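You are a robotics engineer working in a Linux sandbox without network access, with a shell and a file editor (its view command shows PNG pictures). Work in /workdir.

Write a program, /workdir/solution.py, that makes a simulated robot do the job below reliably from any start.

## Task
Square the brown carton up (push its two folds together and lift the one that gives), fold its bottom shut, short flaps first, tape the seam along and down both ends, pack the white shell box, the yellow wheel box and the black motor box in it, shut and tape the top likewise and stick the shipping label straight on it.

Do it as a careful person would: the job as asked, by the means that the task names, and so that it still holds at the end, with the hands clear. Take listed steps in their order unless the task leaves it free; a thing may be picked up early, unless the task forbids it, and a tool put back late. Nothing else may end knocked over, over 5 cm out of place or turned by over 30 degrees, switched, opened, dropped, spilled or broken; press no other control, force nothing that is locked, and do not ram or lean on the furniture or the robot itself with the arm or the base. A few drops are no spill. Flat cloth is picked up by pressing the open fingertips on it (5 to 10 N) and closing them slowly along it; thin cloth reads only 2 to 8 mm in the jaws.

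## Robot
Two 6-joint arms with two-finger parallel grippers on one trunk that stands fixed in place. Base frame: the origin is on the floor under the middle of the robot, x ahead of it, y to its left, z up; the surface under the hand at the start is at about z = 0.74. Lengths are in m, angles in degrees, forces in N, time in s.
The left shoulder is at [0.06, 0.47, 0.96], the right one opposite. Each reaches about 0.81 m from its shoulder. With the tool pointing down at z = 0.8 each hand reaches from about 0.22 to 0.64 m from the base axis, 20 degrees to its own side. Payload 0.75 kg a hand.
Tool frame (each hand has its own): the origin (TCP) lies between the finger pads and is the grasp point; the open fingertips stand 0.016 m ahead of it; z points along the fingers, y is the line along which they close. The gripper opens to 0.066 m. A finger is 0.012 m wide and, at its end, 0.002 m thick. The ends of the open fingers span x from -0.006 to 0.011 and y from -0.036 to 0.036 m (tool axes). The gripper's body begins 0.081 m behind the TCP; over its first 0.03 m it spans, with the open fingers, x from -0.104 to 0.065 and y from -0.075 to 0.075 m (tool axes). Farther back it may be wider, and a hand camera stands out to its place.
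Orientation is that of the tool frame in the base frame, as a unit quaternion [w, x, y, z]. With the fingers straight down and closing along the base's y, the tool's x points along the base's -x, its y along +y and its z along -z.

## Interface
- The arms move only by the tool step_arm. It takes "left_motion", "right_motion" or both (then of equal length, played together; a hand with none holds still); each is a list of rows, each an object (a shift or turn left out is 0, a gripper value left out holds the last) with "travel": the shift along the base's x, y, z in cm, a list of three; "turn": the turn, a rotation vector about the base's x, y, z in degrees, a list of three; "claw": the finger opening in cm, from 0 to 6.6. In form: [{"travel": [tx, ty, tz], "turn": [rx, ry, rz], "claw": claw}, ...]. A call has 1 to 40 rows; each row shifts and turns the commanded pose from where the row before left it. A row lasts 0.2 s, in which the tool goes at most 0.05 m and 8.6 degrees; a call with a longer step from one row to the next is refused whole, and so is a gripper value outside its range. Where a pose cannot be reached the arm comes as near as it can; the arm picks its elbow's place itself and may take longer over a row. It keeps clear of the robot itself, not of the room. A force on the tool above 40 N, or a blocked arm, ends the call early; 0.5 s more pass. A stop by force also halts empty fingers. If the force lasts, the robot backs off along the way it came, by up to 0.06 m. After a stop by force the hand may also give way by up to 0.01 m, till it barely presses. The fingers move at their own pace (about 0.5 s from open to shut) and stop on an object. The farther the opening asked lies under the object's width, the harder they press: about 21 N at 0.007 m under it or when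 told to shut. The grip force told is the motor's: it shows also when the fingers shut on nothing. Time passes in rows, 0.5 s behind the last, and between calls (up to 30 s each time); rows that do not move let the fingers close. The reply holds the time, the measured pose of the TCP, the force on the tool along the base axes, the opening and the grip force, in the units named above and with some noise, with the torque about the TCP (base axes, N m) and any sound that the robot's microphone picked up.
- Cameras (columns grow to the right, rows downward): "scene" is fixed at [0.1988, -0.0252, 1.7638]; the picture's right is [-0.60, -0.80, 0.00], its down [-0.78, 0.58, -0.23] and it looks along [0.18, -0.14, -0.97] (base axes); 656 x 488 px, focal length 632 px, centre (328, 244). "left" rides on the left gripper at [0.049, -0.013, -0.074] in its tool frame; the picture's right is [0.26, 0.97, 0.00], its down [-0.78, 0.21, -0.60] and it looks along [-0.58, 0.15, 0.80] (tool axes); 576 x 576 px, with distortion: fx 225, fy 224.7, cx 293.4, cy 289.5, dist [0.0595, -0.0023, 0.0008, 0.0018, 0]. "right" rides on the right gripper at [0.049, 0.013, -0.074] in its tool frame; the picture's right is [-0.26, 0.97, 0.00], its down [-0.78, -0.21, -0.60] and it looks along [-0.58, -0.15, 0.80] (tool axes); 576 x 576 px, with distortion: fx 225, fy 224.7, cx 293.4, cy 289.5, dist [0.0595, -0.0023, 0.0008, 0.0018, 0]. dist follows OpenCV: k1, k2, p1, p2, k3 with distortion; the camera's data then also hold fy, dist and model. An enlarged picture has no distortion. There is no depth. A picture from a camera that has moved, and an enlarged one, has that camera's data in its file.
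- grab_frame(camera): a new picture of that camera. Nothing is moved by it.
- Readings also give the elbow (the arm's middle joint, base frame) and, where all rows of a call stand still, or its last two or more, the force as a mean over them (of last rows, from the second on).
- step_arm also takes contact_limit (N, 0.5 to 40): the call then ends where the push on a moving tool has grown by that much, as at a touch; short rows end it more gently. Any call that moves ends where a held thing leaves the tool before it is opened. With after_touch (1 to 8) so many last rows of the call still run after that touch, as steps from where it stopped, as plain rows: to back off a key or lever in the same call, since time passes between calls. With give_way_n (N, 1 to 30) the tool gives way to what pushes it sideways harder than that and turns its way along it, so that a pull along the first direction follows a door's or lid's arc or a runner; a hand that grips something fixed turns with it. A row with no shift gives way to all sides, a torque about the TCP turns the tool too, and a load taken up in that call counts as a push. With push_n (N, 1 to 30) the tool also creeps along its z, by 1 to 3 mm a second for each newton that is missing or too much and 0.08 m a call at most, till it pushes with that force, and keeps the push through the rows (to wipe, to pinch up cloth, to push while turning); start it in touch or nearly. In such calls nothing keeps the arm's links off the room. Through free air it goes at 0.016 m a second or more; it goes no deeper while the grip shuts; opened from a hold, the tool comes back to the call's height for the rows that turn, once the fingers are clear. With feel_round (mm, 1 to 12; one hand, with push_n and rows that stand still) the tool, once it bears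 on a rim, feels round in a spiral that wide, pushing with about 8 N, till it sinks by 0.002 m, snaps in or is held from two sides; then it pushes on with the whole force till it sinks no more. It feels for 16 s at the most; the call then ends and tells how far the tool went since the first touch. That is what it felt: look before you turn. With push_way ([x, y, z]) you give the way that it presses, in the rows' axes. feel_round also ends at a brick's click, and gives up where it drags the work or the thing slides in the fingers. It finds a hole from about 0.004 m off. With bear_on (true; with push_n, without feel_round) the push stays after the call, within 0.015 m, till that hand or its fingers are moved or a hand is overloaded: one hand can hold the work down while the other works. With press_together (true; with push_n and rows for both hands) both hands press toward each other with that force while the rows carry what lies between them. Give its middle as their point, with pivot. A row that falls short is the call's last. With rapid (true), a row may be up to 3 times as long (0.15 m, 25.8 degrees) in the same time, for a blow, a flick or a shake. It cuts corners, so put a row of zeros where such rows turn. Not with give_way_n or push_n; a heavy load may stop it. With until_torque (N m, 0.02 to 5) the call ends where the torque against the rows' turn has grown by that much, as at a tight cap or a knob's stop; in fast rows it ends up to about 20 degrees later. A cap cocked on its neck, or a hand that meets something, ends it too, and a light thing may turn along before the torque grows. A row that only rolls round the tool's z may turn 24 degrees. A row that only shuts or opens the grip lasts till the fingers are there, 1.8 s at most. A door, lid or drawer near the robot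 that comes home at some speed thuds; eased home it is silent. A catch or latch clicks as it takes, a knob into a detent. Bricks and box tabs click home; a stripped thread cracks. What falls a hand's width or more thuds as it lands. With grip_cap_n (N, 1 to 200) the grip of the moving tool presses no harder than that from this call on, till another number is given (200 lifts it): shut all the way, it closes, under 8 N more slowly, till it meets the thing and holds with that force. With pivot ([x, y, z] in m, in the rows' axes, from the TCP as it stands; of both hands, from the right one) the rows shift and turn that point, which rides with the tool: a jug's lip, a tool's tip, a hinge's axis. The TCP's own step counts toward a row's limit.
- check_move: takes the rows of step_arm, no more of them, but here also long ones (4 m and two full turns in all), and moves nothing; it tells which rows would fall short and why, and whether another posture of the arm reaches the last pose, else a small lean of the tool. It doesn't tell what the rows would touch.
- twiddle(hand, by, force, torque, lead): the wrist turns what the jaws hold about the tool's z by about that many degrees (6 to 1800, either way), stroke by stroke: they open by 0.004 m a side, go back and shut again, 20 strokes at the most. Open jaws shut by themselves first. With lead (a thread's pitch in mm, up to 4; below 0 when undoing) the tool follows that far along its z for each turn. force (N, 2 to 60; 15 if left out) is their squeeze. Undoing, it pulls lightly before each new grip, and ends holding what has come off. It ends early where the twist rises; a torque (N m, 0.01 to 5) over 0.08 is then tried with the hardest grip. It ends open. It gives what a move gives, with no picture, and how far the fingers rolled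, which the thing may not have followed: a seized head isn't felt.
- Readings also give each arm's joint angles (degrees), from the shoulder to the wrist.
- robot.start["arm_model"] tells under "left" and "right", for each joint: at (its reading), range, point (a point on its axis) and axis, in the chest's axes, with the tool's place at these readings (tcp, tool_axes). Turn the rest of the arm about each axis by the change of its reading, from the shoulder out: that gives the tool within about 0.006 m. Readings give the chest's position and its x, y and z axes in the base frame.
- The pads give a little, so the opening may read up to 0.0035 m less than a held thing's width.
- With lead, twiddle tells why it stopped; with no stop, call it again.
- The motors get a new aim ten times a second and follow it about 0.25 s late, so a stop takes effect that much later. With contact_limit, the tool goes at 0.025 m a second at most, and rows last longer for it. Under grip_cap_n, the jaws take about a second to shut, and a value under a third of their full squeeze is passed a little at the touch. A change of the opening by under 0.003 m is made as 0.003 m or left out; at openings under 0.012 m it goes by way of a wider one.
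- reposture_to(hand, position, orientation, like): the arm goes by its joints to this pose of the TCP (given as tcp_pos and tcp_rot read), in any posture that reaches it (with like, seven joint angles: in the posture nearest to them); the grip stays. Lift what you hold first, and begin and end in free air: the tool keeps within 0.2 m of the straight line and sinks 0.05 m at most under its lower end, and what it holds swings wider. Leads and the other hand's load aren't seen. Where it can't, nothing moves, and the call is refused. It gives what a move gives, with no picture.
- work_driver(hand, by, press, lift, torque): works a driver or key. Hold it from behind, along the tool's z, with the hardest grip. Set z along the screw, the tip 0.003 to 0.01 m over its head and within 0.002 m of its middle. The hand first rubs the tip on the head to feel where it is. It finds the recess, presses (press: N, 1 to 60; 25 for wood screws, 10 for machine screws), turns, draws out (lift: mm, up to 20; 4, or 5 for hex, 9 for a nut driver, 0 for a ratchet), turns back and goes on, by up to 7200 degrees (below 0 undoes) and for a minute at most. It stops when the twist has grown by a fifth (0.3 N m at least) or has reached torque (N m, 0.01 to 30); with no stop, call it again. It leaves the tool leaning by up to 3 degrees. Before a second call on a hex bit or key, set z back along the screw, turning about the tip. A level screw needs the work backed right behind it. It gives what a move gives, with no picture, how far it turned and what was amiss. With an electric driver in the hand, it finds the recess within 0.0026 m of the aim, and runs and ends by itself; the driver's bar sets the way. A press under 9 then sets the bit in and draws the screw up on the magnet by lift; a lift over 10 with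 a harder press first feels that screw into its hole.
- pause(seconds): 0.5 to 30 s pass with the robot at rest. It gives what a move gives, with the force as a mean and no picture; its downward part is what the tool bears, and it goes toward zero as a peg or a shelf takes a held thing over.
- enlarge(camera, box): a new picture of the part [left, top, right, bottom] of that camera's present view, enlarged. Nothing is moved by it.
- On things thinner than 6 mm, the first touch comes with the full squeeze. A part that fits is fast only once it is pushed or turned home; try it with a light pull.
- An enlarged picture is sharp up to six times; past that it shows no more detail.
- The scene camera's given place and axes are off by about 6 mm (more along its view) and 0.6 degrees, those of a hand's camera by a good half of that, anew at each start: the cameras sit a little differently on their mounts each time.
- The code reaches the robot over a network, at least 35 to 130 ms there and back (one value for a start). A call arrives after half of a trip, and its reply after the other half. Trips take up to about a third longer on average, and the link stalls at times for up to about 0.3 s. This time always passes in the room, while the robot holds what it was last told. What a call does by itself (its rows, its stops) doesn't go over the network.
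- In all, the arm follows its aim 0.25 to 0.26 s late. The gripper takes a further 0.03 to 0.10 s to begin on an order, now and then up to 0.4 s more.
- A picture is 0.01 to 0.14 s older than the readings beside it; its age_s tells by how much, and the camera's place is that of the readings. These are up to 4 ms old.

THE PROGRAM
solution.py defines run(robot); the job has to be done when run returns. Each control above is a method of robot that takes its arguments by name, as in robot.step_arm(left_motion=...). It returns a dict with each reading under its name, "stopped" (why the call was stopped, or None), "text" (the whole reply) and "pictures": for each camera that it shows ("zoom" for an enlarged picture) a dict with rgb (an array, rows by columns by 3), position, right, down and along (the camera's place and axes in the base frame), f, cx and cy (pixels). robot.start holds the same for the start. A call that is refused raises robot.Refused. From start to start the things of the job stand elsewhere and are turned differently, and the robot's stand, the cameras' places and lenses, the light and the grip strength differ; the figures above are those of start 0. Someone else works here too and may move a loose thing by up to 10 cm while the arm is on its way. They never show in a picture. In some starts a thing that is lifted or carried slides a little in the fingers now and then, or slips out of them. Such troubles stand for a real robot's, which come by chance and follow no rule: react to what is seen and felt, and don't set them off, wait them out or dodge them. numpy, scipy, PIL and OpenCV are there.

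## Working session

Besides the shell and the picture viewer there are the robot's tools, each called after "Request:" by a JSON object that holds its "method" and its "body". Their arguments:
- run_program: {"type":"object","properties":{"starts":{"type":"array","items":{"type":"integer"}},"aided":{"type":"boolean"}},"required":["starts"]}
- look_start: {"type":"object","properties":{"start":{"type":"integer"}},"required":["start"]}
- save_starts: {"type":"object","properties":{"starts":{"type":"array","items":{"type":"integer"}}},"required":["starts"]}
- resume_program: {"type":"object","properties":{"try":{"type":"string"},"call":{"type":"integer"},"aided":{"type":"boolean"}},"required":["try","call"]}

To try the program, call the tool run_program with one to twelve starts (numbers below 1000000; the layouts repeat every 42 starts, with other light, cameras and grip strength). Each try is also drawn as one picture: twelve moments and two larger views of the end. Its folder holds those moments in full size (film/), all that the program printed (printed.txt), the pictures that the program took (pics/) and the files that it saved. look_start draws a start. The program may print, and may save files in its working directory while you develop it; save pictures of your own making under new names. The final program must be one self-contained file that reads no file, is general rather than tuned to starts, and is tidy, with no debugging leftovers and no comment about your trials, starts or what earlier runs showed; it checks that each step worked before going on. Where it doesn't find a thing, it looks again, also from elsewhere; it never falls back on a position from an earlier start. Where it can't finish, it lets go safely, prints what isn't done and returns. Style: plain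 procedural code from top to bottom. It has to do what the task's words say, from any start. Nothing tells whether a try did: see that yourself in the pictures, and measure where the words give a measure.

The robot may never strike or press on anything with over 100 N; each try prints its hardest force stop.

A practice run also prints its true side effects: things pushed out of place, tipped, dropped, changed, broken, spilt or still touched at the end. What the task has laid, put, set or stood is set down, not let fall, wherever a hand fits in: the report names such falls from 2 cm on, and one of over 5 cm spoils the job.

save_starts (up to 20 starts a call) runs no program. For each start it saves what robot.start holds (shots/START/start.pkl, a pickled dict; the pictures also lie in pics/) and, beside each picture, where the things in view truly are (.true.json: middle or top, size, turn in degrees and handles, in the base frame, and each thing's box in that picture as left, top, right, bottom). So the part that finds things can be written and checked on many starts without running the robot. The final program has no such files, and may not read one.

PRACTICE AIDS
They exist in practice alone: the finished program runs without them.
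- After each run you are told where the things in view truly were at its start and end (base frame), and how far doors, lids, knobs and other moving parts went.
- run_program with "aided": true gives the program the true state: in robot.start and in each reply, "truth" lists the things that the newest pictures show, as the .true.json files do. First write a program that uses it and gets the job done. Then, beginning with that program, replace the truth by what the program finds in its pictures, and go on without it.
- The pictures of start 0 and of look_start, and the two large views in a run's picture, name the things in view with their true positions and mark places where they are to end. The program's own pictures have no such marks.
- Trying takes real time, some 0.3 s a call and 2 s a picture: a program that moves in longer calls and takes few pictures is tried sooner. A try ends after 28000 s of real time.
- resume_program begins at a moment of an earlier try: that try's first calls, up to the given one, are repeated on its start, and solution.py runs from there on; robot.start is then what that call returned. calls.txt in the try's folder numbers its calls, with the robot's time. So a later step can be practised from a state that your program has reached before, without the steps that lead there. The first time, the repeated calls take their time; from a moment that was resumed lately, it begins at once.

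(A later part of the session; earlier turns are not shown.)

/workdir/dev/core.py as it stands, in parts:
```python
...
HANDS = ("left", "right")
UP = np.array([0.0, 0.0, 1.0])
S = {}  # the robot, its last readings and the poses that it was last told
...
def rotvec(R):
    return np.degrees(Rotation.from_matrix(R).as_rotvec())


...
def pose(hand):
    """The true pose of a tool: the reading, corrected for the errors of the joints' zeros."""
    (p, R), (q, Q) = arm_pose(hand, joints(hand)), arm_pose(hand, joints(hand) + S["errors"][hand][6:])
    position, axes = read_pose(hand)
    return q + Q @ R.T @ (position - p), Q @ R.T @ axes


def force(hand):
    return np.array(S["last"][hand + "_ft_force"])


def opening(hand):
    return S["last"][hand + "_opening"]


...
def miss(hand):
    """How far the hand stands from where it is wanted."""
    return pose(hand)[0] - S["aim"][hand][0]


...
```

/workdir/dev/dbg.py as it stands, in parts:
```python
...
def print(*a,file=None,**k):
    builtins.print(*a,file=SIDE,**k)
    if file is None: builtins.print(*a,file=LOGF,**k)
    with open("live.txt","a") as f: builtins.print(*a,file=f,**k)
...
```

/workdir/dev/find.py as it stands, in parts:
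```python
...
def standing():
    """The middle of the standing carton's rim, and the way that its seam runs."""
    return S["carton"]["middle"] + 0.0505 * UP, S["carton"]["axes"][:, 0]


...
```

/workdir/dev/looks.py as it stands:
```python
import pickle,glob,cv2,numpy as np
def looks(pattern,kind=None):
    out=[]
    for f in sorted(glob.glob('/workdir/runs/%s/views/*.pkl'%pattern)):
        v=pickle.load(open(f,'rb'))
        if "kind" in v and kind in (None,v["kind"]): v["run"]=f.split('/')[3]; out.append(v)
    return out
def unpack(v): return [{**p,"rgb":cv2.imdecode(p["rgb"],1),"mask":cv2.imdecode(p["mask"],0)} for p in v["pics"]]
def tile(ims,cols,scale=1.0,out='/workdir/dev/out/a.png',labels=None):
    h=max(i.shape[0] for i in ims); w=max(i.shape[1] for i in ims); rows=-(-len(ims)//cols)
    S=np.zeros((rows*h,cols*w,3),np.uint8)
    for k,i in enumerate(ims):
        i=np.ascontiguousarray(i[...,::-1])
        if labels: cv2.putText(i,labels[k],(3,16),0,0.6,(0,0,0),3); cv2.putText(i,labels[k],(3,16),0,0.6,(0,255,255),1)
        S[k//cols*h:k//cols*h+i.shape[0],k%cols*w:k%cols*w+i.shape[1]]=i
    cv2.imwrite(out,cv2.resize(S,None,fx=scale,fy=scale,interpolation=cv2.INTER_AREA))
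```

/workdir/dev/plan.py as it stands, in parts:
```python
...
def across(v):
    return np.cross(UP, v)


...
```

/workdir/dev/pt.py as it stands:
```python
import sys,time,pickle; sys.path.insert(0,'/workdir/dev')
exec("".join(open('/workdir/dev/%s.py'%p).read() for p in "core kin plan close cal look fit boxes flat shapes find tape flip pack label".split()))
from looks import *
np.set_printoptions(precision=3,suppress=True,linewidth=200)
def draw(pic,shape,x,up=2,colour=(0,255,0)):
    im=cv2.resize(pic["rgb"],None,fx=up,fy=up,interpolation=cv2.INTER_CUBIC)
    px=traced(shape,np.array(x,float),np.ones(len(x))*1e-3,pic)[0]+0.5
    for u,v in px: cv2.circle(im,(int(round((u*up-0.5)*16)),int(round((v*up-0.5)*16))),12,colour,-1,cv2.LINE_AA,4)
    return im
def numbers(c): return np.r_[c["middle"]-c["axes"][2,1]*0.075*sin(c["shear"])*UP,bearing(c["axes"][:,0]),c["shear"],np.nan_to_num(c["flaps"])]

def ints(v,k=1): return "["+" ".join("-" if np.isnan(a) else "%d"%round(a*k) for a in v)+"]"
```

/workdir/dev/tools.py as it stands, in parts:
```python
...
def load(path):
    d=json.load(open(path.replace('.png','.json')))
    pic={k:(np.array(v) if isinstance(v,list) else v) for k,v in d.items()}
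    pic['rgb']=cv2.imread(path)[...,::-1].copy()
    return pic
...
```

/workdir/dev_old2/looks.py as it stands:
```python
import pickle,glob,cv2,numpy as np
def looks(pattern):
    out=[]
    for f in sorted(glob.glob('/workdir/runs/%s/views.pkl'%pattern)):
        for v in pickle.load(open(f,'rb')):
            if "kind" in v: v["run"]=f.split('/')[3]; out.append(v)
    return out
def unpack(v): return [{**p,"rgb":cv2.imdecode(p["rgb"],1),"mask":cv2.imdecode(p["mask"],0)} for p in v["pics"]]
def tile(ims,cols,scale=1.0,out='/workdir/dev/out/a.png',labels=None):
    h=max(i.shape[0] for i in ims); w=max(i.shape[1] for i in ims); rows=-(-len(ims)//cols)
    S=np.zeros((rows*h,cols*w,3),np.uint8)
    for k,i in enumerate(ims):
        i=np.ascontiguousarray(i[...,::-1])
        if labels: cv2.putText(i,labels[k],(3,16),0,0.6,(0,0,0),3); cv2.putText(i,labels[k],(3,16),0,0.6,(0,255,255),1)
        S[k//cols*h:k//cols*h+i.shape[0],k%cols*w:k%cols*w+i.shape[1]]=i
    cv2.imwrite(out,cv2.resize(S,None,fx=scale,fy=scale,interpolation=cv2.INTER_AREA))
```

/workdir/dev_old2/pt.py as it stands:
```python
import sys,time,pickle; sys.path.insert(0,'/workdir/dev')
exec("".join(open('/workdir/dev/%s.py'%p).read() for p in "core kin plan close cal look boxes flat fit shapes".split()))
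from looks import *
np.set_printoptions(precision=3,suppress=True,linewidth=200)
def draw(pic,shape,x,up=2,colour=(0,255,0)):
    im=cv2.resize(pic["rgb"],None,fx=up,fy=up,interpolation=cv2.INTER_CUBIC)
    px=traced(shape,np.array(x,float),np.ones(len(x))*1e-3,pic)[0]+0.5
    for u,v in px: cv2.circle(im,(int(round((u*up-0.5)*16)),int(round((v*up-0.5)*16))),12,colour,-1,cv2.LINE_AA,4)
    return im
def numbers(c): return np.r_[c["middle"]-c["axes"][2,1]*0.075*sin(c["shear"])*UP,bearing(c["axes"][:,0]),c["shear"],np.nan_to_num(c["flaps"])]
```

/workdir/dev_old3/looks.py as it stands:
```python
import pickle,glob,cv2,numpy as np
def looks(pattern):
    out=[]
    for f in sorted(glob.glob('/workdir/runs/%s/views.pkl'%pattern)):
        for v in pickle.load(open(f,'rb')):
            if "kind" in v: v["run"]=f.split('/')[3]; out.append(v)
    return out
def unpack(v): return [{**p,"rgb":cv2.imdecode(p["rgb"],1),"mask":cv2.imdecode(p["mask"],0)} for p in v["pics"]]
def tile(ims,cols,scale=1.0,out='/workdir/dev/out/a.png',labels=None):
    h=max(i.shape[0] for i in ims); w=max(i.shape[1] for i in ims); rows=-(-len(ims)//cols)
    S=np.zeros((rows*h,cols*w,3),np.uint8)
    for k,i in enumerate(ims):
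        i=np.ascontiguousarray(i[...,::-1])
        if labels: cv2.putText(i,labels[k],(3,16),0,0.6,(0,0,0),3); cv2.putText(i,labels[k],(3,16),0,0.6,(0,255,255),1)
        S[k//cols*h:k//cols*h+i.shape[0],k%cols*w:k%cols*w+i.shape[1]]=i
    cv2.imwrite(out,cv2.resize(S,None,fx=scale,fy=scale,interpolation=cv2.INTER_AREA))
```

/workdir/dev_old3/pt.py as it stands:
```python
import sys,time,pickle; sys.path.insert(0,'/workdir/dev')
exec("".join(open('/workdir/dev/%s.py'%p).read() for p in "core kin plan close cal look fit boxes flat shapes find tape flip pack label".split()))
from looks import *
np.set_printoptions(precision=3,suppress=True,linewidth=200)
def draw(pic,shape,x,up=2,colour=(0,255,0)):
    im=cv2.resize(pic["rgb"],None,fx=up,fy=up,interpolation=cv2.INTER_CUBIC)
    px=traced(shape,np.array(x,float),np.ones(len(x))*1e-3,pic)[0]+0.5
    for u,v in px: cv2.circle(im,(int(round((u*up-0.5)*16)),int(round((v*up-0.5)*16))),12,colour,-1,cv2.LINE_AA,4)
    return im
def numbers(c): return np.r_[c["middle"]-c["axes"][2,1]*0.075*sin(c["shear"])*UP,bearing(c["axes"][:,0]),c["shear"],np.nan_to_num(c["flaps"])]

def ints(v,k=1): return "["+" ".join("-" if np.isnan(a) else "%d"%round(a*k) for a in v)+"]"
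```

View /workdir/dev/out/a.png

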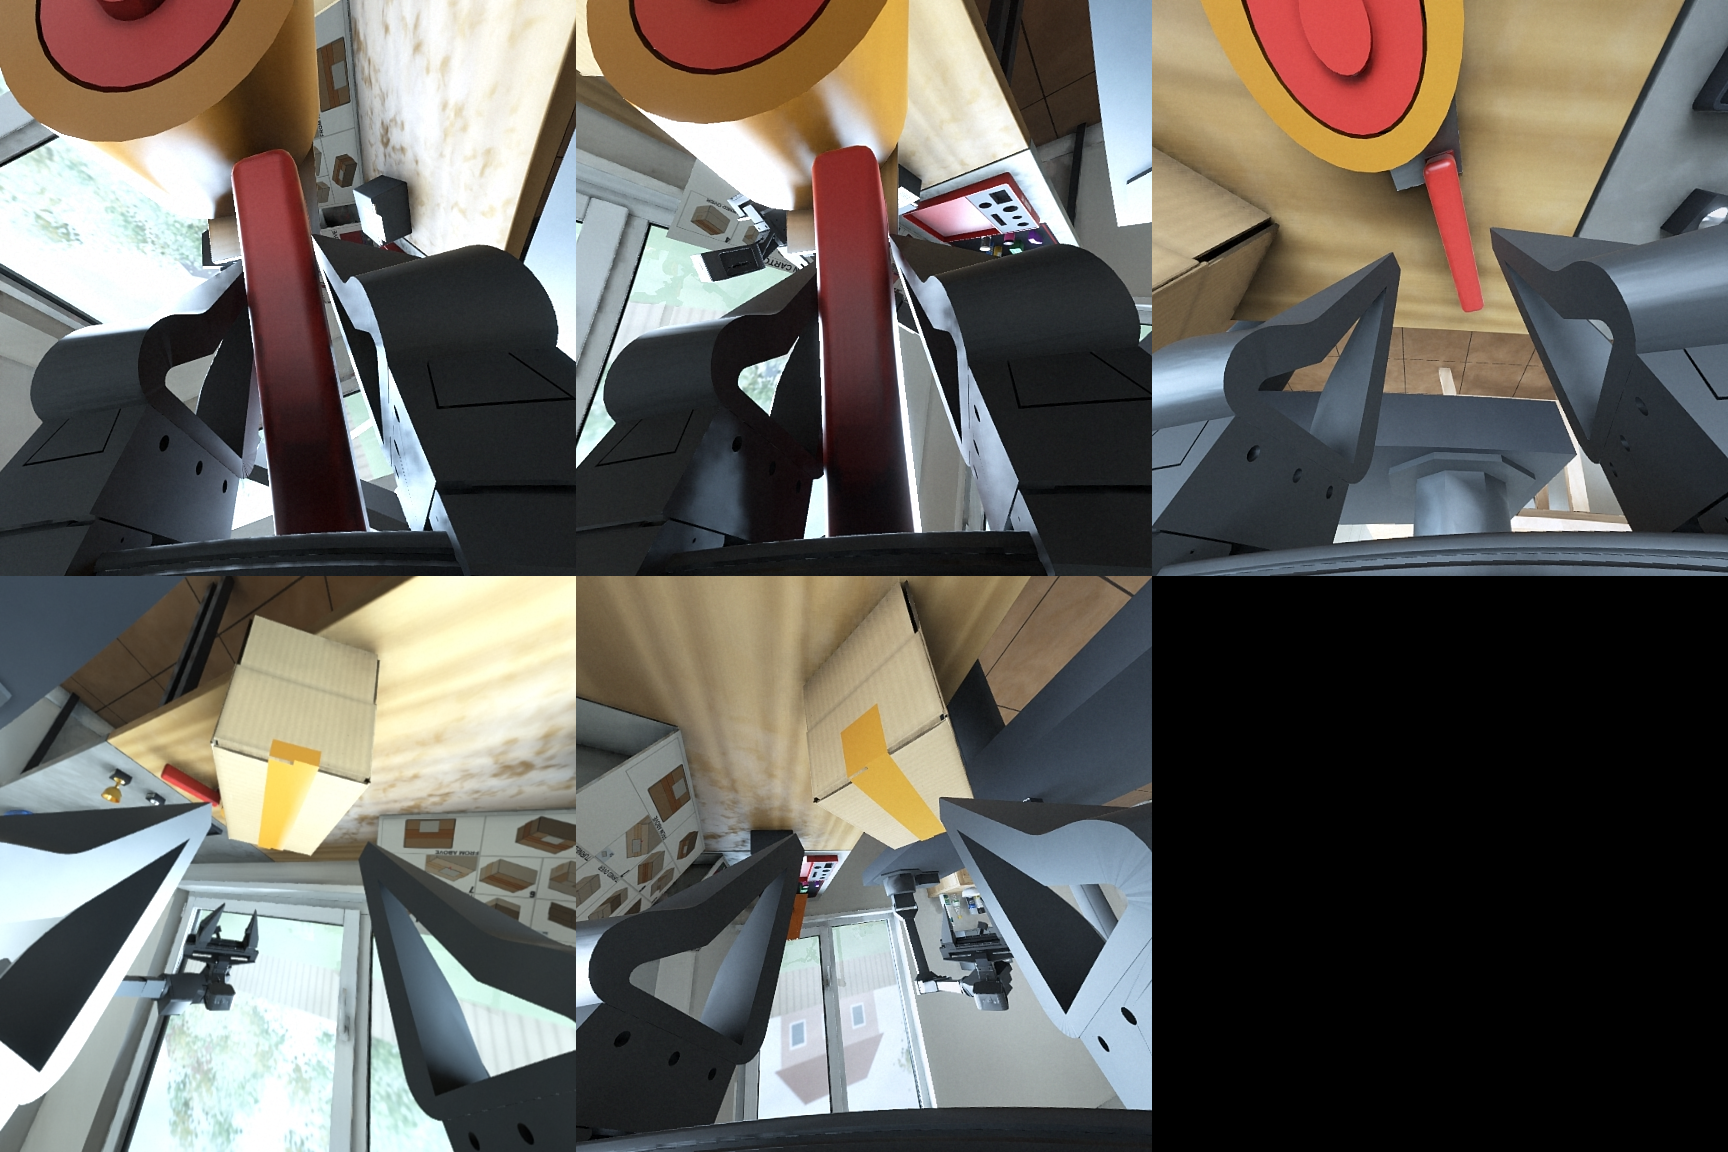

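```bash
cd /workdir; cat dev/shapes.py; grep -n -i "blade\|guard\|cutter" -r dev/*.py dev/*.md dev/*.txt 2>/dev/null | head; for k in 2 3 4; do awk -v k=$k '/^-120,12,8/{n++} n==k&&/MARK down/{exit} n==k' runs/122_start32/side.txt | cut -c1-60 | awk '{printf "%s; ", $0} END{print ""}' | sed 's/  */ /g; s/est //g'; done
```

```text
BOARD = 0.0035
# how far the two short flaps and the two long flaps are folded in
OPEN, CREASED, CAUGHT, SHUT = np.array([[0.0, 0, 0, 0], [57, 57, 0, 0], [85, 85, 35, 35], [90, 90, 90, 90]])
LABEL = np.array([0.09, 0.06, 0.0002])


def carton_from(x, lying, far):
    """A carton's state from its place, its bearing, the angle between its walls and the angles of the flaps at one end."""
    return {"middle": np.array(x[:3]) + lying * 0.075 * sin(x[4]) * UP, "axes": rot(UP, x[3]) @ rot([1, 0, 0], 90 * lying),
            "shear": x[4], "flaps": np.array(x[5:9]), "lying": lying, "far": far}


def carton_numbers(carton):
    """The numbers of a carton that rests on the table."""
    height = BOARD if carton["lying"] else 0.0515 + 0.075 * cos(carton["far"][0])
    return np.r_[carton["middle"][:2], TABLE + height, bearing(carton["axes"][:, 0]), carton["shear"], carton["flaps"]]


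def carton_boards(carton):
    ways = np.array([[1.0, 0, 0], heading(carton["shear"])])
    parts = []
    for k, (side, way, width, half, gap) in enumerate(2 * [(0.11 * ways[0], ways[1], 0.15, 0.047, 0.008)]
                                                      + 2 * [(0.075 * ways[1], -ways[0], 0.22, 0.0512, 0.0055)]):
        out = (-1) ** k * np.array([way[1], -way[0], 0])
        middle = (-1) ** k * side + BOARD / 2 * out
        parts.append((middle, [way, out, UP], (width, BOARD, 2 * half)))
        for end, angle in ((UP, carton["flaps"][k]), (-UP, carton["far"][k])):
            onward, face = cos(angle) * end - sin(angle) * out, cos(angle) * out + sin(angle) * end
            parts.append((middle + half * end + 0.038 * onward, [way, face, onward], (width - gap, BOARD, 0.076)))
    return [solid(carton["middle"] + carton["axes"] @ centre, carton["axes"] @ np.transpose(axes), size) for centre, axes, size in parts]


def carton_shape(carton):
    """The carton's shape from its numbers; those left out stay as they are."""
    numbers, behind = carton_numbers(carton), [corners(thing) for thing in others()]
    return lambda x: wired(carton_boards(carton_from(np.r_[x, numbers[len(x):]], carton["lying"], carton["far"])), behind)


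def gun_shape(handle, axes):
    """The gun's handle, and the rings on its roll."""
    edges, bodies = wired([solid(handle + 0.005 * axes[:, 0], axes, (0.1275, 0.0216, 0.026))])
    circle = np.array([heading(angle) for angle in range(0, 361, 10)])
    rings = [handle + ([0.1295, 0.0265, height] + radius * arc) @ axes.T for radius, height, arc in (
        (0.0546, 0.024, circle), (0.038, 0.024, circle), (0.0367, 0.024, circle), (0.014, 0.0285, circle[::2]),
        (0.0546, -0.024, circle[17:21]))]
    return np.vstack([edges] + [np.stack([ring[:-1], ring[1:]], 1) for ring in rings]), bodies


def solids_of(name, x):
    """The room that a thing takes up, by parts. The feeder's place is that of its label, the gun's that of its handle."""
    origin, axes = np.array(x[:3]), rot(UP, x[3])
    parts = {"feeder": {"feeder": ((0, 0, 0), LABEL), "housing": ((0.0425, 0, -0.0385), (0.108, 0.118, 0.073))},
             "gun": {"gun": ((0, 0, 0), (0.14, 0.024, 0.03)), "roll": ((0.1295, 0.0265, 0), (0.1, 0.1, 0.058))}}
    return {part: solid(origin + axes @ offset, axes, size)
            for part, (offset, size) in parts.get(name, {name: ((0, 0, 0), BOX_SIZES.get(name, LABEL))}).items()}


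def shape_of(name):
    """A thing's shape from its place and bearing."""
    if name == "gun":
        return lambda x: gun_shape(np.array(x[:3]), rot(UP, x[3]))
    behind = [corners(board) for board in carton_boards(S["carton"])] if "carton" in S and name != "label" else []
    return lambda x: wired(solids_of(name, x).values(), behind)


def numbers_of(thing):
    return np.r_[thing["centre"], bearing(thing["axes"][:, 0])]
-120,12,8 398 [-125 -1 -3] o21.7 M [25] rip; -78; -130,-4,0 399 [-125 6 -1] o21.8 M [48] ; seen [-128 4 -7] true [-132 6 -9]; -128,-4,0 401 [-125 4 0] o21.8 M [37] ; seen [-123 5 2] true [-130 8 -5]; -128,-4,0 403 [-124 0 -3] o21.8 M [39] ; -125,-8,4 404 [-117 0 -8] o22.1 M [35] ; -125,-12,5 405 [-116 0 -10] o22.1 M [49] ; -125,-15,6 406 [-115 0 -14] o22.3 M [46] ; -125,-18,7 407 [-113 1 -15] o22.5 M [39] ; -125,-22,8 408 [-113 0 -18] o22.5 M [49] ; -125,-26,9 409 [-111 1 -19] o22.8 M [46] ; -125,-29,10 410 [-110 1 -24] o23.0 M [44] ; -125,-32,11 411 [-107 1 -27] o23.0 M [53] ; -125,-36,12 412 [-106 1 -29] o23.0 M [46] ; -125,-40,12 413 [-106 1 -33] o23.0 M [44] ; -125,-43,12 414 [-106 1 -37] o23.0 M [46] ; -125,-46,12 415 [-106 0 -40] o23.0 M [48] ; -125,-50,12 416 [-106 0 -44] o23.0 M [51] ; 
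-120,12,8 521 [-126 -5 0] o21.8 M [22] rip; -78; -130,-4,0 522 [-129 5 -1] o21.8 M [46] ; seen [-129 6 -2] true [-135 4 -8]; -128,-4,0 524 [-125 1 -5] o21.8 M [40] ; seen [-125 0 -5] true [-131 -2 -11]; -128,-4,0 526 [-126 0 -4] o21.8 M [42] ; -125,-8,4 527 [-120 2 -5] o21.8 M [29] rip; -125,-12,5 528 [-120 3 -9] o21.8 M [41] ; -125,-15,6 529 [-120 2 -10] o21.8 M [40] ; -125,-18,7 530 [-119 1 -14] o22.0 M [46] rip; -125,-22,7 531 [-119 1 -17] o22.0 M [46] ; -125,-26,7 532 [-118 2 -21] o22.1 M [45] ; -125,-29,7 533 [-118 2 -24] o22.1 M [47] ; -125,-32,7 534 [-118 2 -27] o22.1 M [47] ; -125,-36,7 535 [-118 2 -30] o22.1 M [37] ; -125,-40,7 536 [-118 2 -33] o22.1 M [41] ; -125,-43,7 537 [-118 2 -36] o22.3 M [45] ; -125,-46,8 538 [-118 1 -40] o22.3 M [45] rip; -125,-50,8 539 [-117 1 -43] o22.3 M [40] ; 
-120,12,8 647 [-124 -4 -2] o21.8 M [27] rip; -78; -130,-4,0 648 [-128 3 0] o21.8 M [52] ; seen [-129 4 -2] true [-134 0 -6]; -128,-4,0 650 [-125 1 -3] o21.8 M [42] ; seen [-125 2 -3] true [-131 -3 -9]; -128,-4,0 652 [-124 0 -3] o21.8 M [42] ; -125,-8,4 653 [-119 3 -8] o21.8 M [36] rip; -125,-12,5 654 [-119 2 -9] o21.8 M [51] ; -125,-15,6 655 [-118 3 -11] o22.0 M [46] ; -125,-18,6 656 [-118 2 -13] o22.0 M [50] rip; -125,-22,6 657 [-118 2 -17] o22.0 M [43] ; -125,-26,6 658 [-117 2 -21] o22.1 M [43] ; -125,-29,6 659 [-117 2 -23] o22.1 M [43] ; -125,-32,6 660 [-117 2 -27] o22.1 M [43] ; -125,-36,6 661 [-117 2 -32] o22.1 M [50] ; -125,-40,6 662 [-117 2 -33] o22.1 M [44] rip; -125,-43,6 663 [-117 2 -36] o22.1 M [44] ; -125,-46,6 664 [-117 2 -41] o22.3 M [43] ; -125,-50,6 665 [-117 2 -46] o22.3 M [47] ; 
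```

View /workdir/start0/pics/000_right.png

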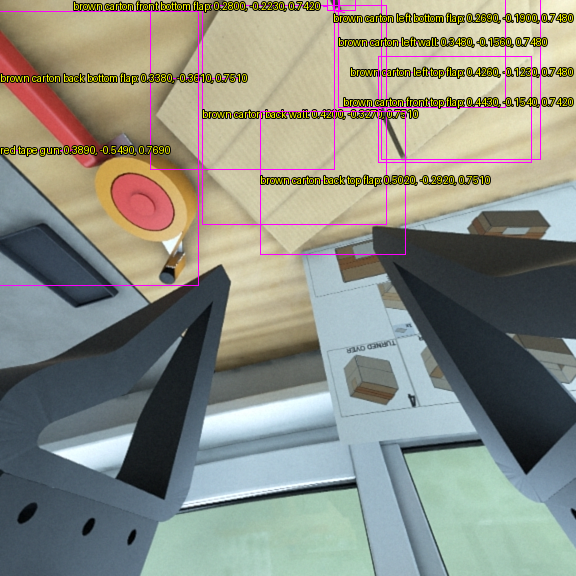

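```bash
cd /workdir; python3 dev/rc.py 122_start0 442 456 358 -150 -43.5 841 2>&1 | cut -c1-200 | head -30; grep -n "std\|NOT FOUND" runs/122_start0/log.txt | sed -n 6,22p | cut -c1-150; cat dev/rc.py
```

```text
443 l [-128   74  116] F[ 7 -3 -2] o66 g0 | r [129 -71 120] F[-5 -7  0] o66 g0 
444 l [-131   76  118] F[ 5 -2 -3] o66 g0 | r [131 -71 120] F[-5 -6 -1] o66 g0 
445 l [-130   74  122] F[-5  2  0] o66 g0 | r [132 -71 120] F[-5 -5 -1] o66 g0 
446 l [-83  60  46] F[-7  2  2] o66 g0 | r [ 89 -57  38] F[3 1 4] o66 g0 
447 l [-83  59  42] F[3 0 4] o65 g0 | r [ 89 -55  34] F[-5 -7  6] o66 g0 
448 l [-83  57  37] F[ 5  2 11] o66 g0 | r [ 91 -53  31] F[-5 -7  6] o66 g0 
449 l [-80  54  39] F[-8  6 11] o66 g0 | r [ 91 -49  33] F[-2 -6  6] o66 g0 
450 l [-76  52  41] F[-12   6  15] o66 g0 | r [ 91 -48  33] F[ -1 -11   6] o66 g0 
451 l [-74  55  42] F[-1  2  2] o66 g0 | r [ 91 -51  33] F[ 2 -3  6] o65 g0 STOP
452 l [-69  60  47] F[-3  4 -4] o66 g1 | r [ 89 -37  47] F[ 3 -8 -4] o66 g0 
453 l [-69  57  51] F[-2  2 -5] o66 g0 | r [115 -36 133] F[7 4 1] o66 g0 
454 l [-69  54  52] F[ 1 -1 -2] o66 g0 | r [ 85 -87 188] F[3 6 2] o66 g0 
455 l [-69  54  53] F[ 1 -1 -2] o66 g0 | r [ 84 -90 182] F[3 6 2] o66 g0 
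38:   std [372 -138 865] -43.3 th88 [90 90 90 90] q[32] err [6 6 -1] 0.7 0 [0 0 0 0]
43:   std [369 -149 792] -44.6 th92 [0 1 -11 0] q[34] err [7 5 0] 0.7 -0 [0 -1 0 -1]
45:   std [368 -149 791] -44.3 th92 [0 1 -50 -51] q[46] err [6 4 -2] 0.6 -0 [0 0 -1 0]
48:   std [368 -149 792] -44.3 th92 [0 1 -50 -50] q[45] err [6 4 -1] 0.6 -0 [0 0 0 0]
51:   std [368 -149 792] -44.2 th92 [0 1 -50 -50] q[45] err [6 4 -1] 0.6 -0 [0 0 -1 0]
54:   std [368 -149 792] -44.2 th92 [0 1 -50 -50] q[44] err [6 4 -1] 0.7 -0 [0 -1 0 0]
55:   std [365 -148 793] -44.1 th92 [0 1 -1 -4] q[36] err [5 4 1] 0.6 -0 [0 -1 -1 0]
57:   std [364 -145 791] -43.2 th92 [56 56 0 -4] q[41] err [6 5 -1] 0.4 -0 [0 0 0 0]
60:   NOT FOUND [364 -145 791] -43.2 th92 [56 56 0 -4] q[15 13 21 22] err [-26 71 -1] -8.8 2 [-1 0 0 -2]
61:   NOT FOUND [364 -145 791] -43.2 th92 [56 56 0 -4] q[9 11 20 21] err [-26 71 -1] -8.8 2 [-1 0 0 -2]
62:   NOT FOUND [364 -145 791] -43.2 th92 [56 56 0 -4] q[15 11] err [-38 59 -1] -7.6 2 [-2 -17 0 -9]
63:   NOT FOUND [364 -145 791] -43.2 th92 [56 56 0 -4] q[15 15] err [-38 59 -1] -7.8 2 [-2 -17 0 -10]
65:   std [410 -201 791] -34.6 th90 [90 90 88 87] q[18 18 29 27] err [6 5 -1] 0.7 1 [32 34 88 92]
75:   std [317 -179 793] -32.0 th90 [90 89 86 87] q[19 28] err [6 6 0] 0.9 0 [32 54 88 93]
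77:   std [317 -181 793] -32.3 th89 [58 54 -4 -5] q[26 22 38] err [6 4 1] 0.6 -0 [0 19 -2 0]
78:   std [317 -179 792] -32.9 th89 [60 55 -3 -5] q[43] err [6 5 -1] 0.7 0 [0 0 -1 0]
80:   std [319 -183 792] -31.4 th89 [87 95 57 12] q[35 26] err [6 5 -1] 0.6 0 [-1 -9 1 0]
"""rc.py run a b x y bearing [z]: hands' readings in the carton's axes"""
import sys,re,numpy as np
run,a,b=sys.argv[1],int(sys.argv[2]),int(sys.argv[3]); x,y,be=map(float,sys.argv[4:7]); z=float(sys.argv[7]) if len(sys.argv)>7 else 917
c,s=np.cos(np.radians(be)),np.sin(np.radians(be)); A=np.array([[c,-s,0],[s,c,0],[0,0,1]])
for blk in open(f'/workdir/runs/{run}/texts.txt').read().split('--- ')[1:]:
    n=int(blk.split()[0])
    if a<=n<=b and 'left_tcp_pos' in blk and 'step_arm' in blk[:20]:
        g=lambda k:np.array(eval(re.search(k+r': (.*)',blk)[1]))
        print(n," | ".join("%s %s F%s o%.0f g%.0f"%(h[0],np.round((g(h+'_tcp_pos')*1000-[x,y,z])@A).astype(int),np.round(g(h+'_ft_force')@A).astype(int),1e3*g(h+'_opening'),g(h+'_gripper_force')) for h in("left","right")),"STOP" if "stopped" in blk else "")
```

```bash
cd /workdir; python3 - <<'E'
exec(open('/workdir/dev/pt.py').read())
ims=[]
for v in looks('122_start32','tape')[1:3]:
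    ims+= [p['rgb'] for p in unpack(v)]
tile(ims,4,0.75)
E
cat dev/look.py; sed -n '/def look_at_carton/,/def tape_seen/p' dev/find.py
```

```text
CAMERA = np.array([0.049, 0.0, -0.074])  # in the tool's axes


def viewpoint(hand, target, side, distance, slope):
    """A pose from which the hand's camera sees a point clear of the fingers, from about that bearing."""
    def pose_from(turn, flatter):
        R = slant(side + turn + 180, slope + flatter - 12)
        return target + distance * (sin(slope + flatter) * heading(side + turn) + cos(slope + flatter) * UP) - R @ CAMERA, R, 0.066

    def worth(choice):
        return min(0.6, ease(hand, *pose_from(*choice)[:2])) - abs(choice[0]) / 200 - choice[1] / 80

    return pose_from(*max(itertools.product(range(-180, 180, 10), (0, 8, 16, 24)), key=worth))


def sight(camera):
    """A new picture, with a mask of what the robot doesn't hide in it."""
    pic = picture(camera)
    return {**pic, "mask": free_of(pic, robot_outlines(camera))}


def robot_outlines(camera):
    outlines = [] if camera == "scene" else finger_outlines(camera)
    for hand in set(HANDS) - {camera}:
        p, R = pose(hand)
        outlines += [p + (1.1 * body - 0.1 * body.mean(0)) @ R.T for body in hand_bodies(opening(hand))]
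        knots = [p - HAND_LENGTH * R[:, 2], np.array(S["last"][hand + "_elbow"]), SHOULDER[hand]]
        cube = block(*[(-0.045, 0.045)] * 3)
        outlines += [np.vstack([one + cube, two + cube]) for one, two in zip(knots, knots[1:])]
    return outlines


def look(target, distance, slope=42, height=1.05, **sides):
    """Pictures of a point, taken by these hands from these bearings."""
    travel({hand: viewpoint(hand, target, side, distance, slope) for hand, side in sides.items()}, height)
    return [sight(hand) for hand in sides]
def look_at_carton(carton, turn, hands=HANDS):
    middle = carton["middle"]
    view = (middle, 0.36, 32, 1.0) if carton["lying"] else (middle + 0.0505 * UP, 0.3, 42, middle[2] + 0.19)
    return look(*view, **{hand: 90 + turn if hand == "left" else -90 - turn for hand in hands})


def spot_carton(*guesses, hands=HANDS):
    """Looks at the carton, and again from elsewhere; tells whether it was found in one of these states."""
    pics = []
    for turn in (20 * guesses[0]["lying"], 55, -30):
        pics += look_at_carton(guesses[0], turn, hands)
        if len(pics) > 1 and find_carton(guesses, pics):
            return True
    return False


def see_carton(*guesses):
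    """The carton, found as it was or in one of these states: where it is expected, or else anywhere."""
    guesses = guesses or [S["carton"]]
    for turn in (0, 40):
        if spot_carton(*guesses) or find_carton(guesses, look_over(guesses[0]["middle"], turn), (0.2, 0.2)):
            return S["carton"]
    raise Trouble("the carton can't be found")


def expected(**changes):
    return {**S["carton"], **changes}


def standing():
    """The middle of the standing carton's rim, and the way that its seam runs."""
    return S["carton"]["middle"] + 0.0505 * UP, S["carton"]["axes"][:, 0]


def tape_seen(pics):
```

View /workdir/dev/out/a.png

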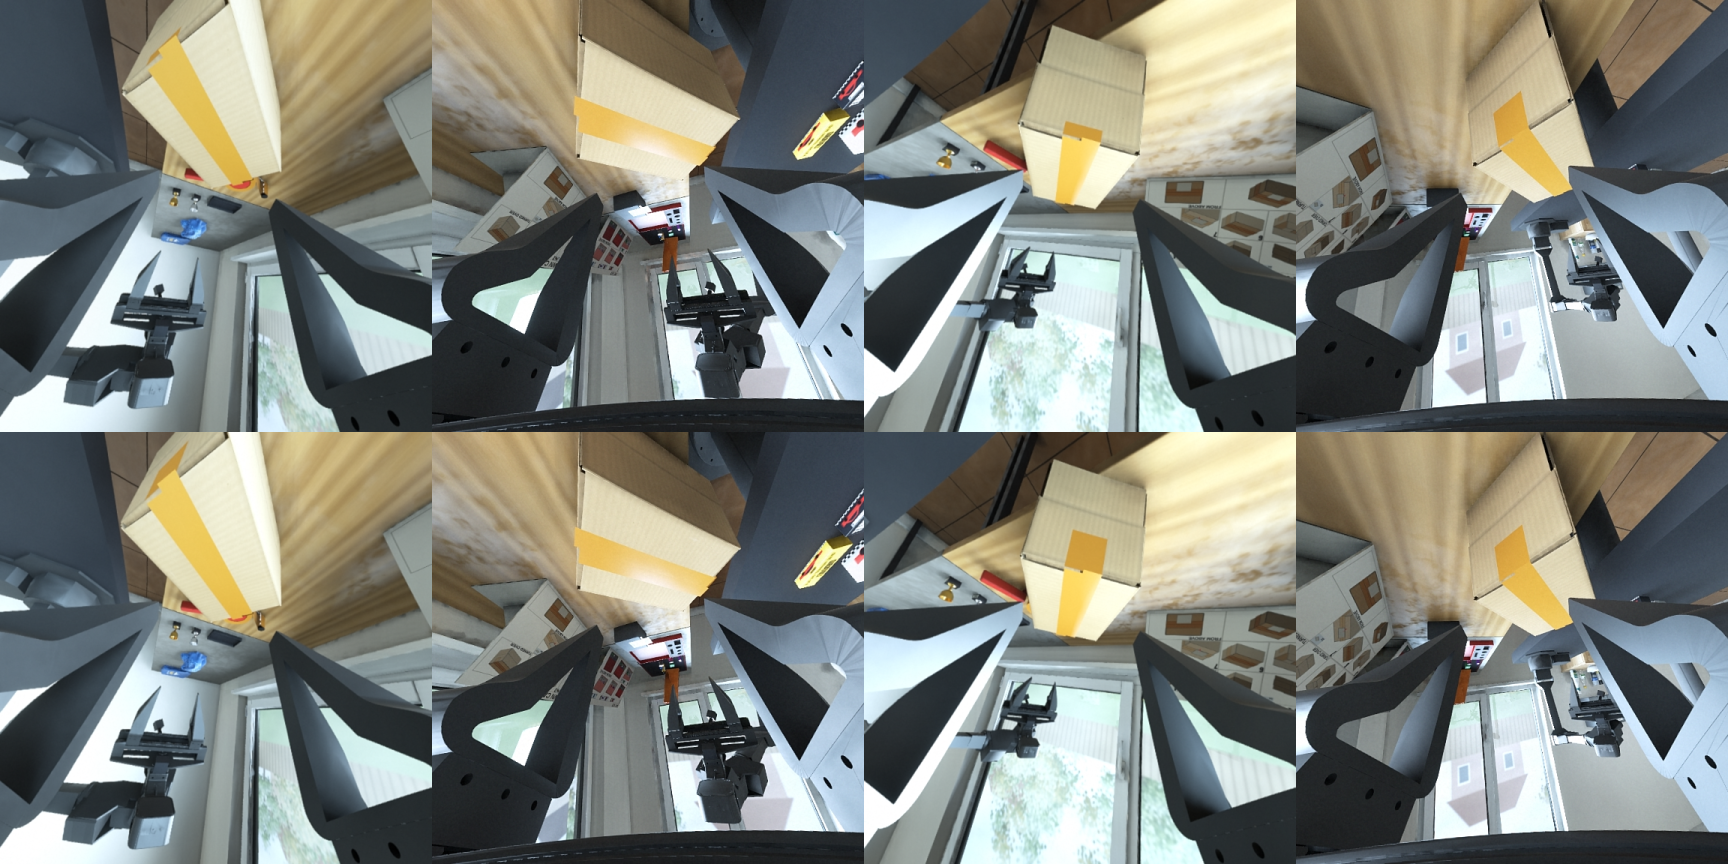

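```bash
cd /workdir; grep -B1 "MARK creased call 424" runs/122_start16/log.txt | head -1;  python3 dev/rc.py 122_start16 424 440 365 -150 -43 841 2>&1 | cut -c1-100 | head -16; echo; python3 dev/rc.py 122_start0 166 180 368 -155 -43.5 917 | head -12; sed -n '/^--- 44[5-9]/,+0p' runs/122_start0/texts.txt | head -0; grep -E "^ *(44[2-9]|45[01])\b" runs/122_start0/calls.txt | cut -c1-150
```

```text
   std [365 -149 789] -41.4 th91 [57 56 -2 -4] q[37] err [4 -1 -4] -0.1 -0 [0 1 0 -1]
425 l [-135   77  116] F[ 6 -4 -2] o66 g0 | r [130 -62 129] F[-6 -7 -1] o66 g0 
426 l [-136   78  116] F[ 6 -4 -1] o66 g0 | r [130 -62 128] F[2 1 2] o66 g0 
427 l [-89  67  42] F[-7  3  3] o66 g0 | r [ 89 -46  46] F[2 0 5] o65 g0 
428 l [-90  66  39] F[2 1 5] o66 g0 | r [ 89 -44  41] F[-5 -8  6] o65 g0 
429 l [-91  65  34] F[1 0 7] o66 g0 | r [ 91 -41  39] F[-5 -7  6] o66 g0 
430 l [-88  61  31] F[-8  4  8] o66 g0 | r [ 89 -39  40] F[ 0 -5  4] o66 g0 
431 l [-85  57  32] F[-7  2  6] o66 g0 | r [ 87 -35  42] F[-3 -8  6] o66 g1 
432 l [-83  52  34] F[-9  3  6] o66 g0 | r [ 85 -31  44] F[-1 -6  6] o66 g1 
433 l [-81  48  35] F[-6  3  7] o66 g0 | r [ 83 -27  44] F[-2 -8  7] o66 g0 
434 l [-80  43  35] F[-8  4  8] o66 g0 | r [ 80 -24  44] F[ 0 -7  8] o65 g0 
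435 l [-79  39  35] F[-10   5  11] o65 g0 | r [ 80 -19  42] F[ -1 -11   8] o65 g0 
436 l [-80  39  32] F[ 5  1 10] o58 g0 | r [ 79 -17  38] F[ -4 -11   9] o58 g0 
437 l [-81  39  29] F[ 6  0 14] o51 g0 | r [ 79 -16  35] F[ -9 -11  10] o53 g0 
438 l [-76  38  29] F[-12   6  15] o52 g0 | r [ 83 -28  64] F[ 4  6 -2] o66 g0 
439 l [-76  38  29] F[-10   6  15] o52 g0 | r [103 -30 148] F[5 8 2] o66 g0 
440 l [-75  38  29] F[-9  3 14] o52 g0 | r [ 78 -85 204] F[4 7 2] o66 g0 

166 l [-138   84  118] F[ 7 -2  1] o66 g0 | r [119 -73 120] F[-5 -7 -3] o66 g0 
167 l [-138   84  118] F[ 7 -3  0] o66 g0 | r [117 -71 118] F[-3 -6 -1] o66 g0 
168 l [-139   84  118] F[ 7 -3  1] o66 g0 | r [118 -70 116] F[-5 -7 -2] o66 g0 
169 l [-93  69  42] F[-7  2  0] o66 g1 | r [ 75 -56  36] F[3 0 5] o66 g0 
170 l [-94  68  40] F[2 1 5] o66 g1 | r [ 75 -55  32] F[-4 -6  5] o66 g0 
171 l [-94  67  35] F[3 0 6] o66 g0 | r [ 76 -52  30] F[-7 -9  7] o65 g0 
172 l [-92  64  36] F[-9  6  9] o65 g0 | r [ 78 -50  28] F[ -1 -11   5] o66 g0 
173 l [-90  60  35] F[-7  5  8] o66 g0 | r [ 75 -46  30] F[-1 -9  3] o66 g1 
174 l [-88  59  32] F[-10   6   8] o66 g0 | r [ 73 -42  32] F[ -1 -11   3] o66 g0 
175 l [-87  55  32] F[-6  7  6] o66 g0 | r [ 71 -38  33] F[ -1 -12   3] o66 g0 
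176 l [-86  49  33] F[-8  8  6] o65 g0 | r [ 70 -33  33] F[ -1 -12   5] o65 g0 
177 l [-86  44  32] F[-9 10  7] o65 g0 | r [ 70 -29  33] F[ -1 -14   6] o65 g0 
442 765.2 s grab_frame
443 769.1 s step_arm
444 769.8 s step_arm
445 770.6 s step_arm
446 772.5 s step_arm
447 773.3 s step_arm
448 774.2 s step_arm
449 775.3 s step_arm
450 776.3 s step_arm
451 777.5 s step_arm
```

```bash
cd /workdir; python3 - <<'E'
exec(open('/workdir/dev/pt.py').read())
ims=[]
for v in looks('122_start0','carton'):
    if 440<v['call']<462: print(v['call'],len(v['pics'])); ims+= [p['rgb'] for p in unpack(v)][-2:]
tile(ims[:4],4,0.75)
E
```

```text
442 2
459 2
```

View /workdir/dev/out/a.png

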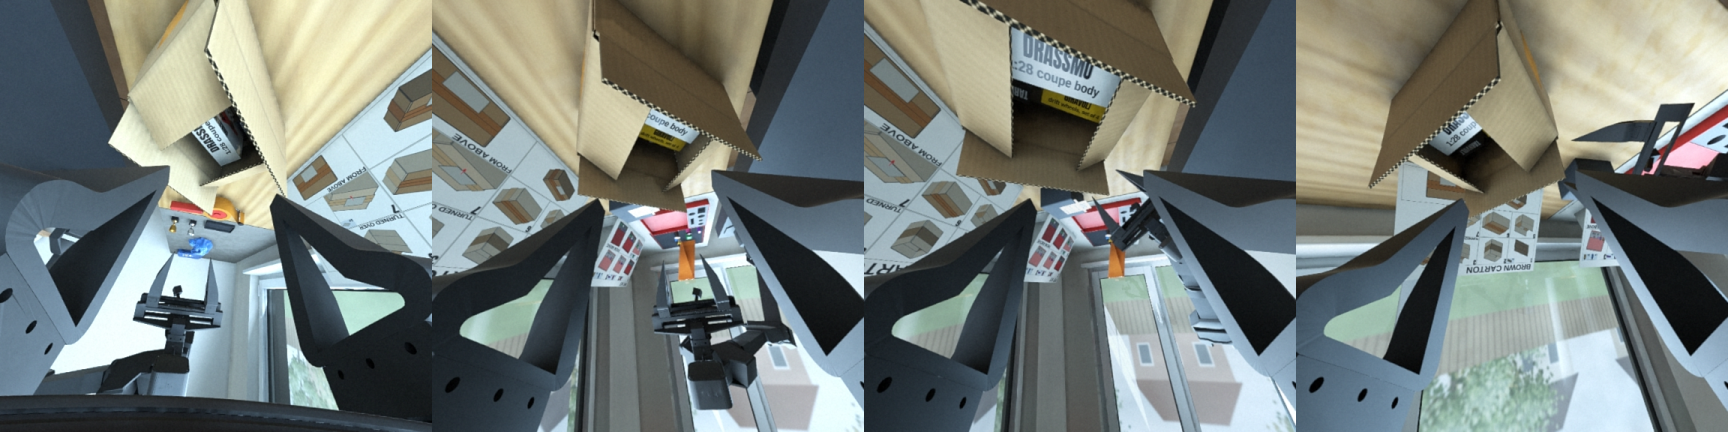

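```bash
cd /workdir; cat > dev/ra.py <<'E'
"""ra.py run a b: aims, true(corrected) poses and trims in the estimated carton's axes"""
import sys,re,pickle
exec(open('/workdir/dev/pt.py').read())
run,a,b=sys.argv[1],int(sys.argv[2]),int(sys.argv[3])
log={n:k for n,_,_,k in pickle.load(open(f'/workdir/runs/{run}/aims.pkl','rb'))}
for blk in open(f'/workdir/runs/{run}/texts.txt').read().split('--- ')[1:]:
    n=int(blk.split()[0])
    if a<=n<=b and 'left_tcp_pos' in blk and 'step_arm' in blk[:20] and n in log:
        S.update(pickle.loads(log[n])); S["last"]={m[1]:eval(m[2]) for m in re.finditer(r'^((?:left|right)_[a-z_ ]+): (.*)$',blk,re.M)}
        rim,seam=standing(); A=np.column_stack([seam,across(seam),UP])
        print(n," | ".join("%s %s e%s r%s F%s o%.0f"%(h[0],ints((pose(h)[0]-rim)@A,1e3),ints(miss(h)@A,1e3),ints(rotvec(pose(h)[1]@S["aim"][h][1].T)@A),ints(force(h)@A),1e3*opening(h)) for h in HANDS),"STOP" if "stopped" in blk else "")
E
python3 dev/ra.py 122_start0 445 453; echo; python3 dev/ra.py 122_start0 168 174; echo; python3 dev/ra.py 122_start16 426 432; echo;  python3 dev/ra.py 122_start0 624 630
```

```text
445 l [-129 69 120] e[0 -1 4] r[0 0 0] F[-5 2 0] o66 | r [130 -70 117] e[1 -1 1] r[0 -1 0] F[-5 -5 -1] o66 
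446 l [-83 55 43] e[2 -2 9] r[0 0 0] F[-7 2 2] o66 | r [88 -56 34] e[3 0 1] r[1 -1 0] F[3 1 4] o66 
447 l [-84 53 39] e[4 -2 12] r[-1 -1 0] F[3 -1 4] o65 | r [88 -55 31] e[0 1 4] r[1 0 1] F[-5 -7 6] o66 
448 l [-83 51 34] e[6 -2 8] r[-3 -2 2] F[5 1 11] o66 | r [90 -52 28] e[1 2 1] r[1 0 1] F[-6 -7 6] o66 
449 l [-80 49 36] e[6 -2 7] r[-4 -2 3] F[-8 6 11] o66 | r [90 -48 29] e[3 3 1] r[2 -1 1] F[-2 -6 6] o66 
450 l [-76 46 38] e[8 0 7] r[-7 -2 5] F[-12 6 15] o66 | r [89 -48 30] e[5 -1 -1] r[3 -1 2] F[-1 -11 6] o66 
451 l [-74 49 39] e[0 0 0] r[0 0 0] F[-1 2 2] o66 | r [89 -50 30] e[0 0 0] r[0 0 0] F[2 -3 6] o65 STOP
452 l [-70 55 44] e[4 6 5] r[-1 -1 1] F[-3 4 -4] o66 | r [88 -36 44] e[8 -1 3] r[2 -2 1] F[3 -8 -4] o66 
453 l [-70 51 48] e[4 2 8] r[-1 -1 1] F[-2 2 -5] o66 | r [112 -35 132] e[6 0 4] r[1 -1 1] F[7 4 1] o66 

168 l [-130 70 117] e[-1 0 1] r[0 0 0] F[7 -3 1] o66 | r [129 -68 115] e[0 2 -1] r[0 0 0] F[-4 -7 -2] o66 
169 l [-85 56 41] e[0 0 7] r[0 0 0] F[-7 1 0] o66 | r [85 -56 34] e[1 1 1] r[0 0 0] F[3 0 5] o66 
170 l [-86 55 38] e[2 0 11] r[-1 -1 0] F[2 1 5] o66 | r [86 -55 31] e[-2 0 4] r[1 0 1] F[-3 -6 5] o66 
171 l [-86 54 34] e[3 1 7] r[-1 -1 0] F[3 0 6] o66 | r [86 -52 29] e[-3 1 2] r[2 0 1] F[-6 -9 7] o65 
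172 l [-84 51 35] e[3 1 7] r[-2 -2 1] F[-9 6 9] o65 | r [88 -50 27] e[2 1 -2] r[2 0 1] F[0 -11 5] o66 
173 l [-81 47 34] e[3 1 3] r[-2 -2 1] F[-7 5 8] o66 | r [85 -46 28] e[2 0 -2] r[2 0 1] F[0 -9 3] o66 
174 l [-80 47 31] e[2 5 -2] r[-3 -1 3] F[-10 6 8] o66 | r [83 -43 31] e[1 -1 -2] r[2 -1 1] F[-1 -11 3] o66 

426 l [-130 70 116] e[-1 0 0] r[1 -1 1] F[6 -4 -1] o66 | r [130 -70 117] e[1 0 1] r[1 -1 1] F[2 1 2] o66 
427 l [-85 56 41] e[0 0 7] r[0 -2 1] F[-7 3 3] o66 | r [88 -56 35] e[4 1 2] r[1 -1 1] F[2 0 5] o65 
428 l [-87 56 38] e[1 0 11] r[0 -2 1] F[2 1 5] o66 | r [88 -54 30] e[0 2 3] r[1 0 1] F[-6 -8 6] o65 
429 l [-87 54 32] e[2 1 6] r[-1 -2 1] F[1 0 7] o66 | r [90 -51 28] e[1 2 1] r[2 -1 1] F[-5 -7 6] o66 
430 l [-85 50 29] e[2 -1 1] r[-1 -3 2] F[-8 5 8] o66 | r [88 -49 29] e[2 2 1] r[2 -1 2] F[0 -5 4] o66 
431 l [-82 46 31] e[1 -1 0] r[-1 -3 2] F[-7 2 6] o66 | r [86 -44 31] e[2 3 0] r[2 -1 1] F[-3 -8 6] o66 
432 l [-81 41 33] e[1 -1 0] r[-2 -3 2] F[-9 3 6] o66 | r [84 -40 33] e[2 2 1] r[2 -1 1] F[-1 -6 6] o66 

624 l [-85 56 41] e[0 -1 7] r[0 -2 0] F[-6 6 2] o66 | r [85 -57 34] e[0 -1 1] r[1 0 0] F[3 1 3] o66 
625 l [-85 55 39] e[2 0 12] r[0 -2 0] F[2 -2 4] o66 | r [86 -55 30] e[-2 0 3] r[2 1 0] F[-6 -6 6] o66 
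626 l [-85 53 33] e[4 0 7] r[0 -3 0] F[-3 5 5] o66 | r [88 -52 27] e[-1 1 1] r[2 0 0] F[-5 -4 7] o65 
627 l [-84 50 31] e[3 -1 3] r[-1 -3 0] F[-3 4 7] o65 | r [86 -49 28] e[0 2 -1] r[3 0 0] F[-2 -4 4] o66 
628 l [-82 45 31] e[2 -1 1] r[-2 -3 0] F[-4 6 6] o66 | r [84 -45 30] e[0 2 -1] r[2 0 0] F[2 -2 2] o66 
629 l [-80 42 33] e[1 0 1] r[-2 -2 0] F[-6 7 7] o66 | r [82 -41 32] e[0 1 0] r[3 0 0] F[1 -2 3] o66 
630 l [-79 35 34] e[0 -2 1] r[-2 -2 -1] F[-9 8 8] o65 | r [80 -36 34] e[1 1 1] r[2 0 0] F[-2 -6 6] o66 
```

```bash
cd /workdir; j(){ awk -v a=$2 -v b=$3 '/^--- /{n=$2;k=$3} n>=a&&n<=b&&k=="step_arm"&&/right_joint/{print n,$0}' runs/$1/texts.txt | sed 's/right_joint angles://'; }; j 122_start24 233 246; echo; j 122_start32 228 238; echo;  j 122_start16 494 503; echo near; j 122_start32 266 272;  j 122_start32 282 283; grep -n -A3 "^-120,12,8" runs/121_start5/side.txt | tail -3 | cut -c1-80; grep -n "^-[0-9][0-9]$" runs/12[01]_start*/log.txt
```

```text
233  [-1.2, 21.8, 0.0, 64.9, 48.0, 80.4, -46.7]
234  [-0.4, 22.0, 0.0, 65.6, 48.1, 79.4, -46.8]
236  [-1.8, 53.4, 0.0, 36.8, 61.9, 91.3, -32.7]
238  [-1.7, 53.8, 0.0, 44.6, 62.3, 88.9, -36.4]
240  [-1.4, 53.7, 0.0, 45.5, 62.2, 89.2, -35.3]
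241  [-1.4, 53.7, 0.0, 45.5, 62.1, 89.2, -35.4]
242  [-0.9, 46.4, 0.0, 50.4, 62.8, 87.1, -37.3]
243  [-0.8, 46.3, 0.0, 50.6, 62.8, 87.0, -37.2]
244  [-0.8, 46.0, 0.0, 51.3, 62.9, 86.9, -37.0]
245  [-0.6, 45.3, 0.0, 52.5, 62.9, 86.6, -37.0]
246  [-0.5, 45.3, 0.0, 52.5, 62.9, 86.6, -37.0]

228  [-0.4, 20.2, 0.0, 68.4, 43.8, 80.0, -46.8]
229  [-0.2, 19.8, 0.0, 67.7, 44.0, 80.4, -46.4]
231  [-3.0, 52.4, 0.0, 43.0, 60.8, 92.3, -35.3]
233  [-2.6, 52.3, 0.0, 46.2, 61.1, 91.2, -36.1]
235  [-2.2, 50.6, 0.0, 48.6, 61.1, 90.5, -36.6]
236  [-1.9, 48.9, 0.0, 51.8, 61.2, 89.4, -37.9]
237  [-1.8, 48.8, 0.0, 51.9, 61.3, 89.4, -37.9]
238  [-1.8, 48.7, 0.0, 52.1, 61.3, 89.3, -37.5]

494  [-5.0, 17.3, 0.0, 84.4, 49.6, 72.1, -63.0]
495  [-4.8, 17.4, 0.0, 84.0, 49.9, 72.1, -62.7]
497  [-8.2, 52.4, 0.0, 52.4, 64.3, 90.6, -50.6]
499  [-7.8, 52.8, 0.0, 55.0, 64.8, 89.0, -52.1]
501  [-7.4, 52.9, 0.0, 56.8, 65.1, 88.4, -53.3]
502  [-7.0, 51.3, 0.0, 60.8, 65.4, 86.8, -55.0]
503  [-7.3, 51.4, 0.0, 58.5, 65.3, 87.8, -54.1]
near
266  [104.3, 44.0, 0.0, 67.2, -79.4, 92.8, 33.4]
268  [104.4, 44.0, 0.0, 68.0, -80.3, 93.4, 33.7]
270  [104.7, 44.0, 0.0, 69.2, -80.5, 93.4, 34.7]
271  [104.1, 44.0, 0.0, 69.8, -80.3, 92.5, 34.8]
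272  [104.1, 44.2, 0.0, 70.2, -80.3, 92.4, 35.2]
282  [103.6, 47.6, 0.0, 71.1, -79.9, 91.8, 38.9]
283  [103.6, 48.1, 0.0, 71.1, -79.9, 91.8, 39.3]
118--130,-4,0   579 est [-132 5 -1] true [-138 5 -3] o21.8 M [50] c [-5 2 -1] 
119--128,-4,0   582 est [-129 1 -2] true [-134 0 -5] o21.8 M [46] c [-5 2 -1] 
120--128,-4,0   585 est [-129 0 -4] true [-132 0 -4] o21.8 M [42] c [-5 2 -1] 
```

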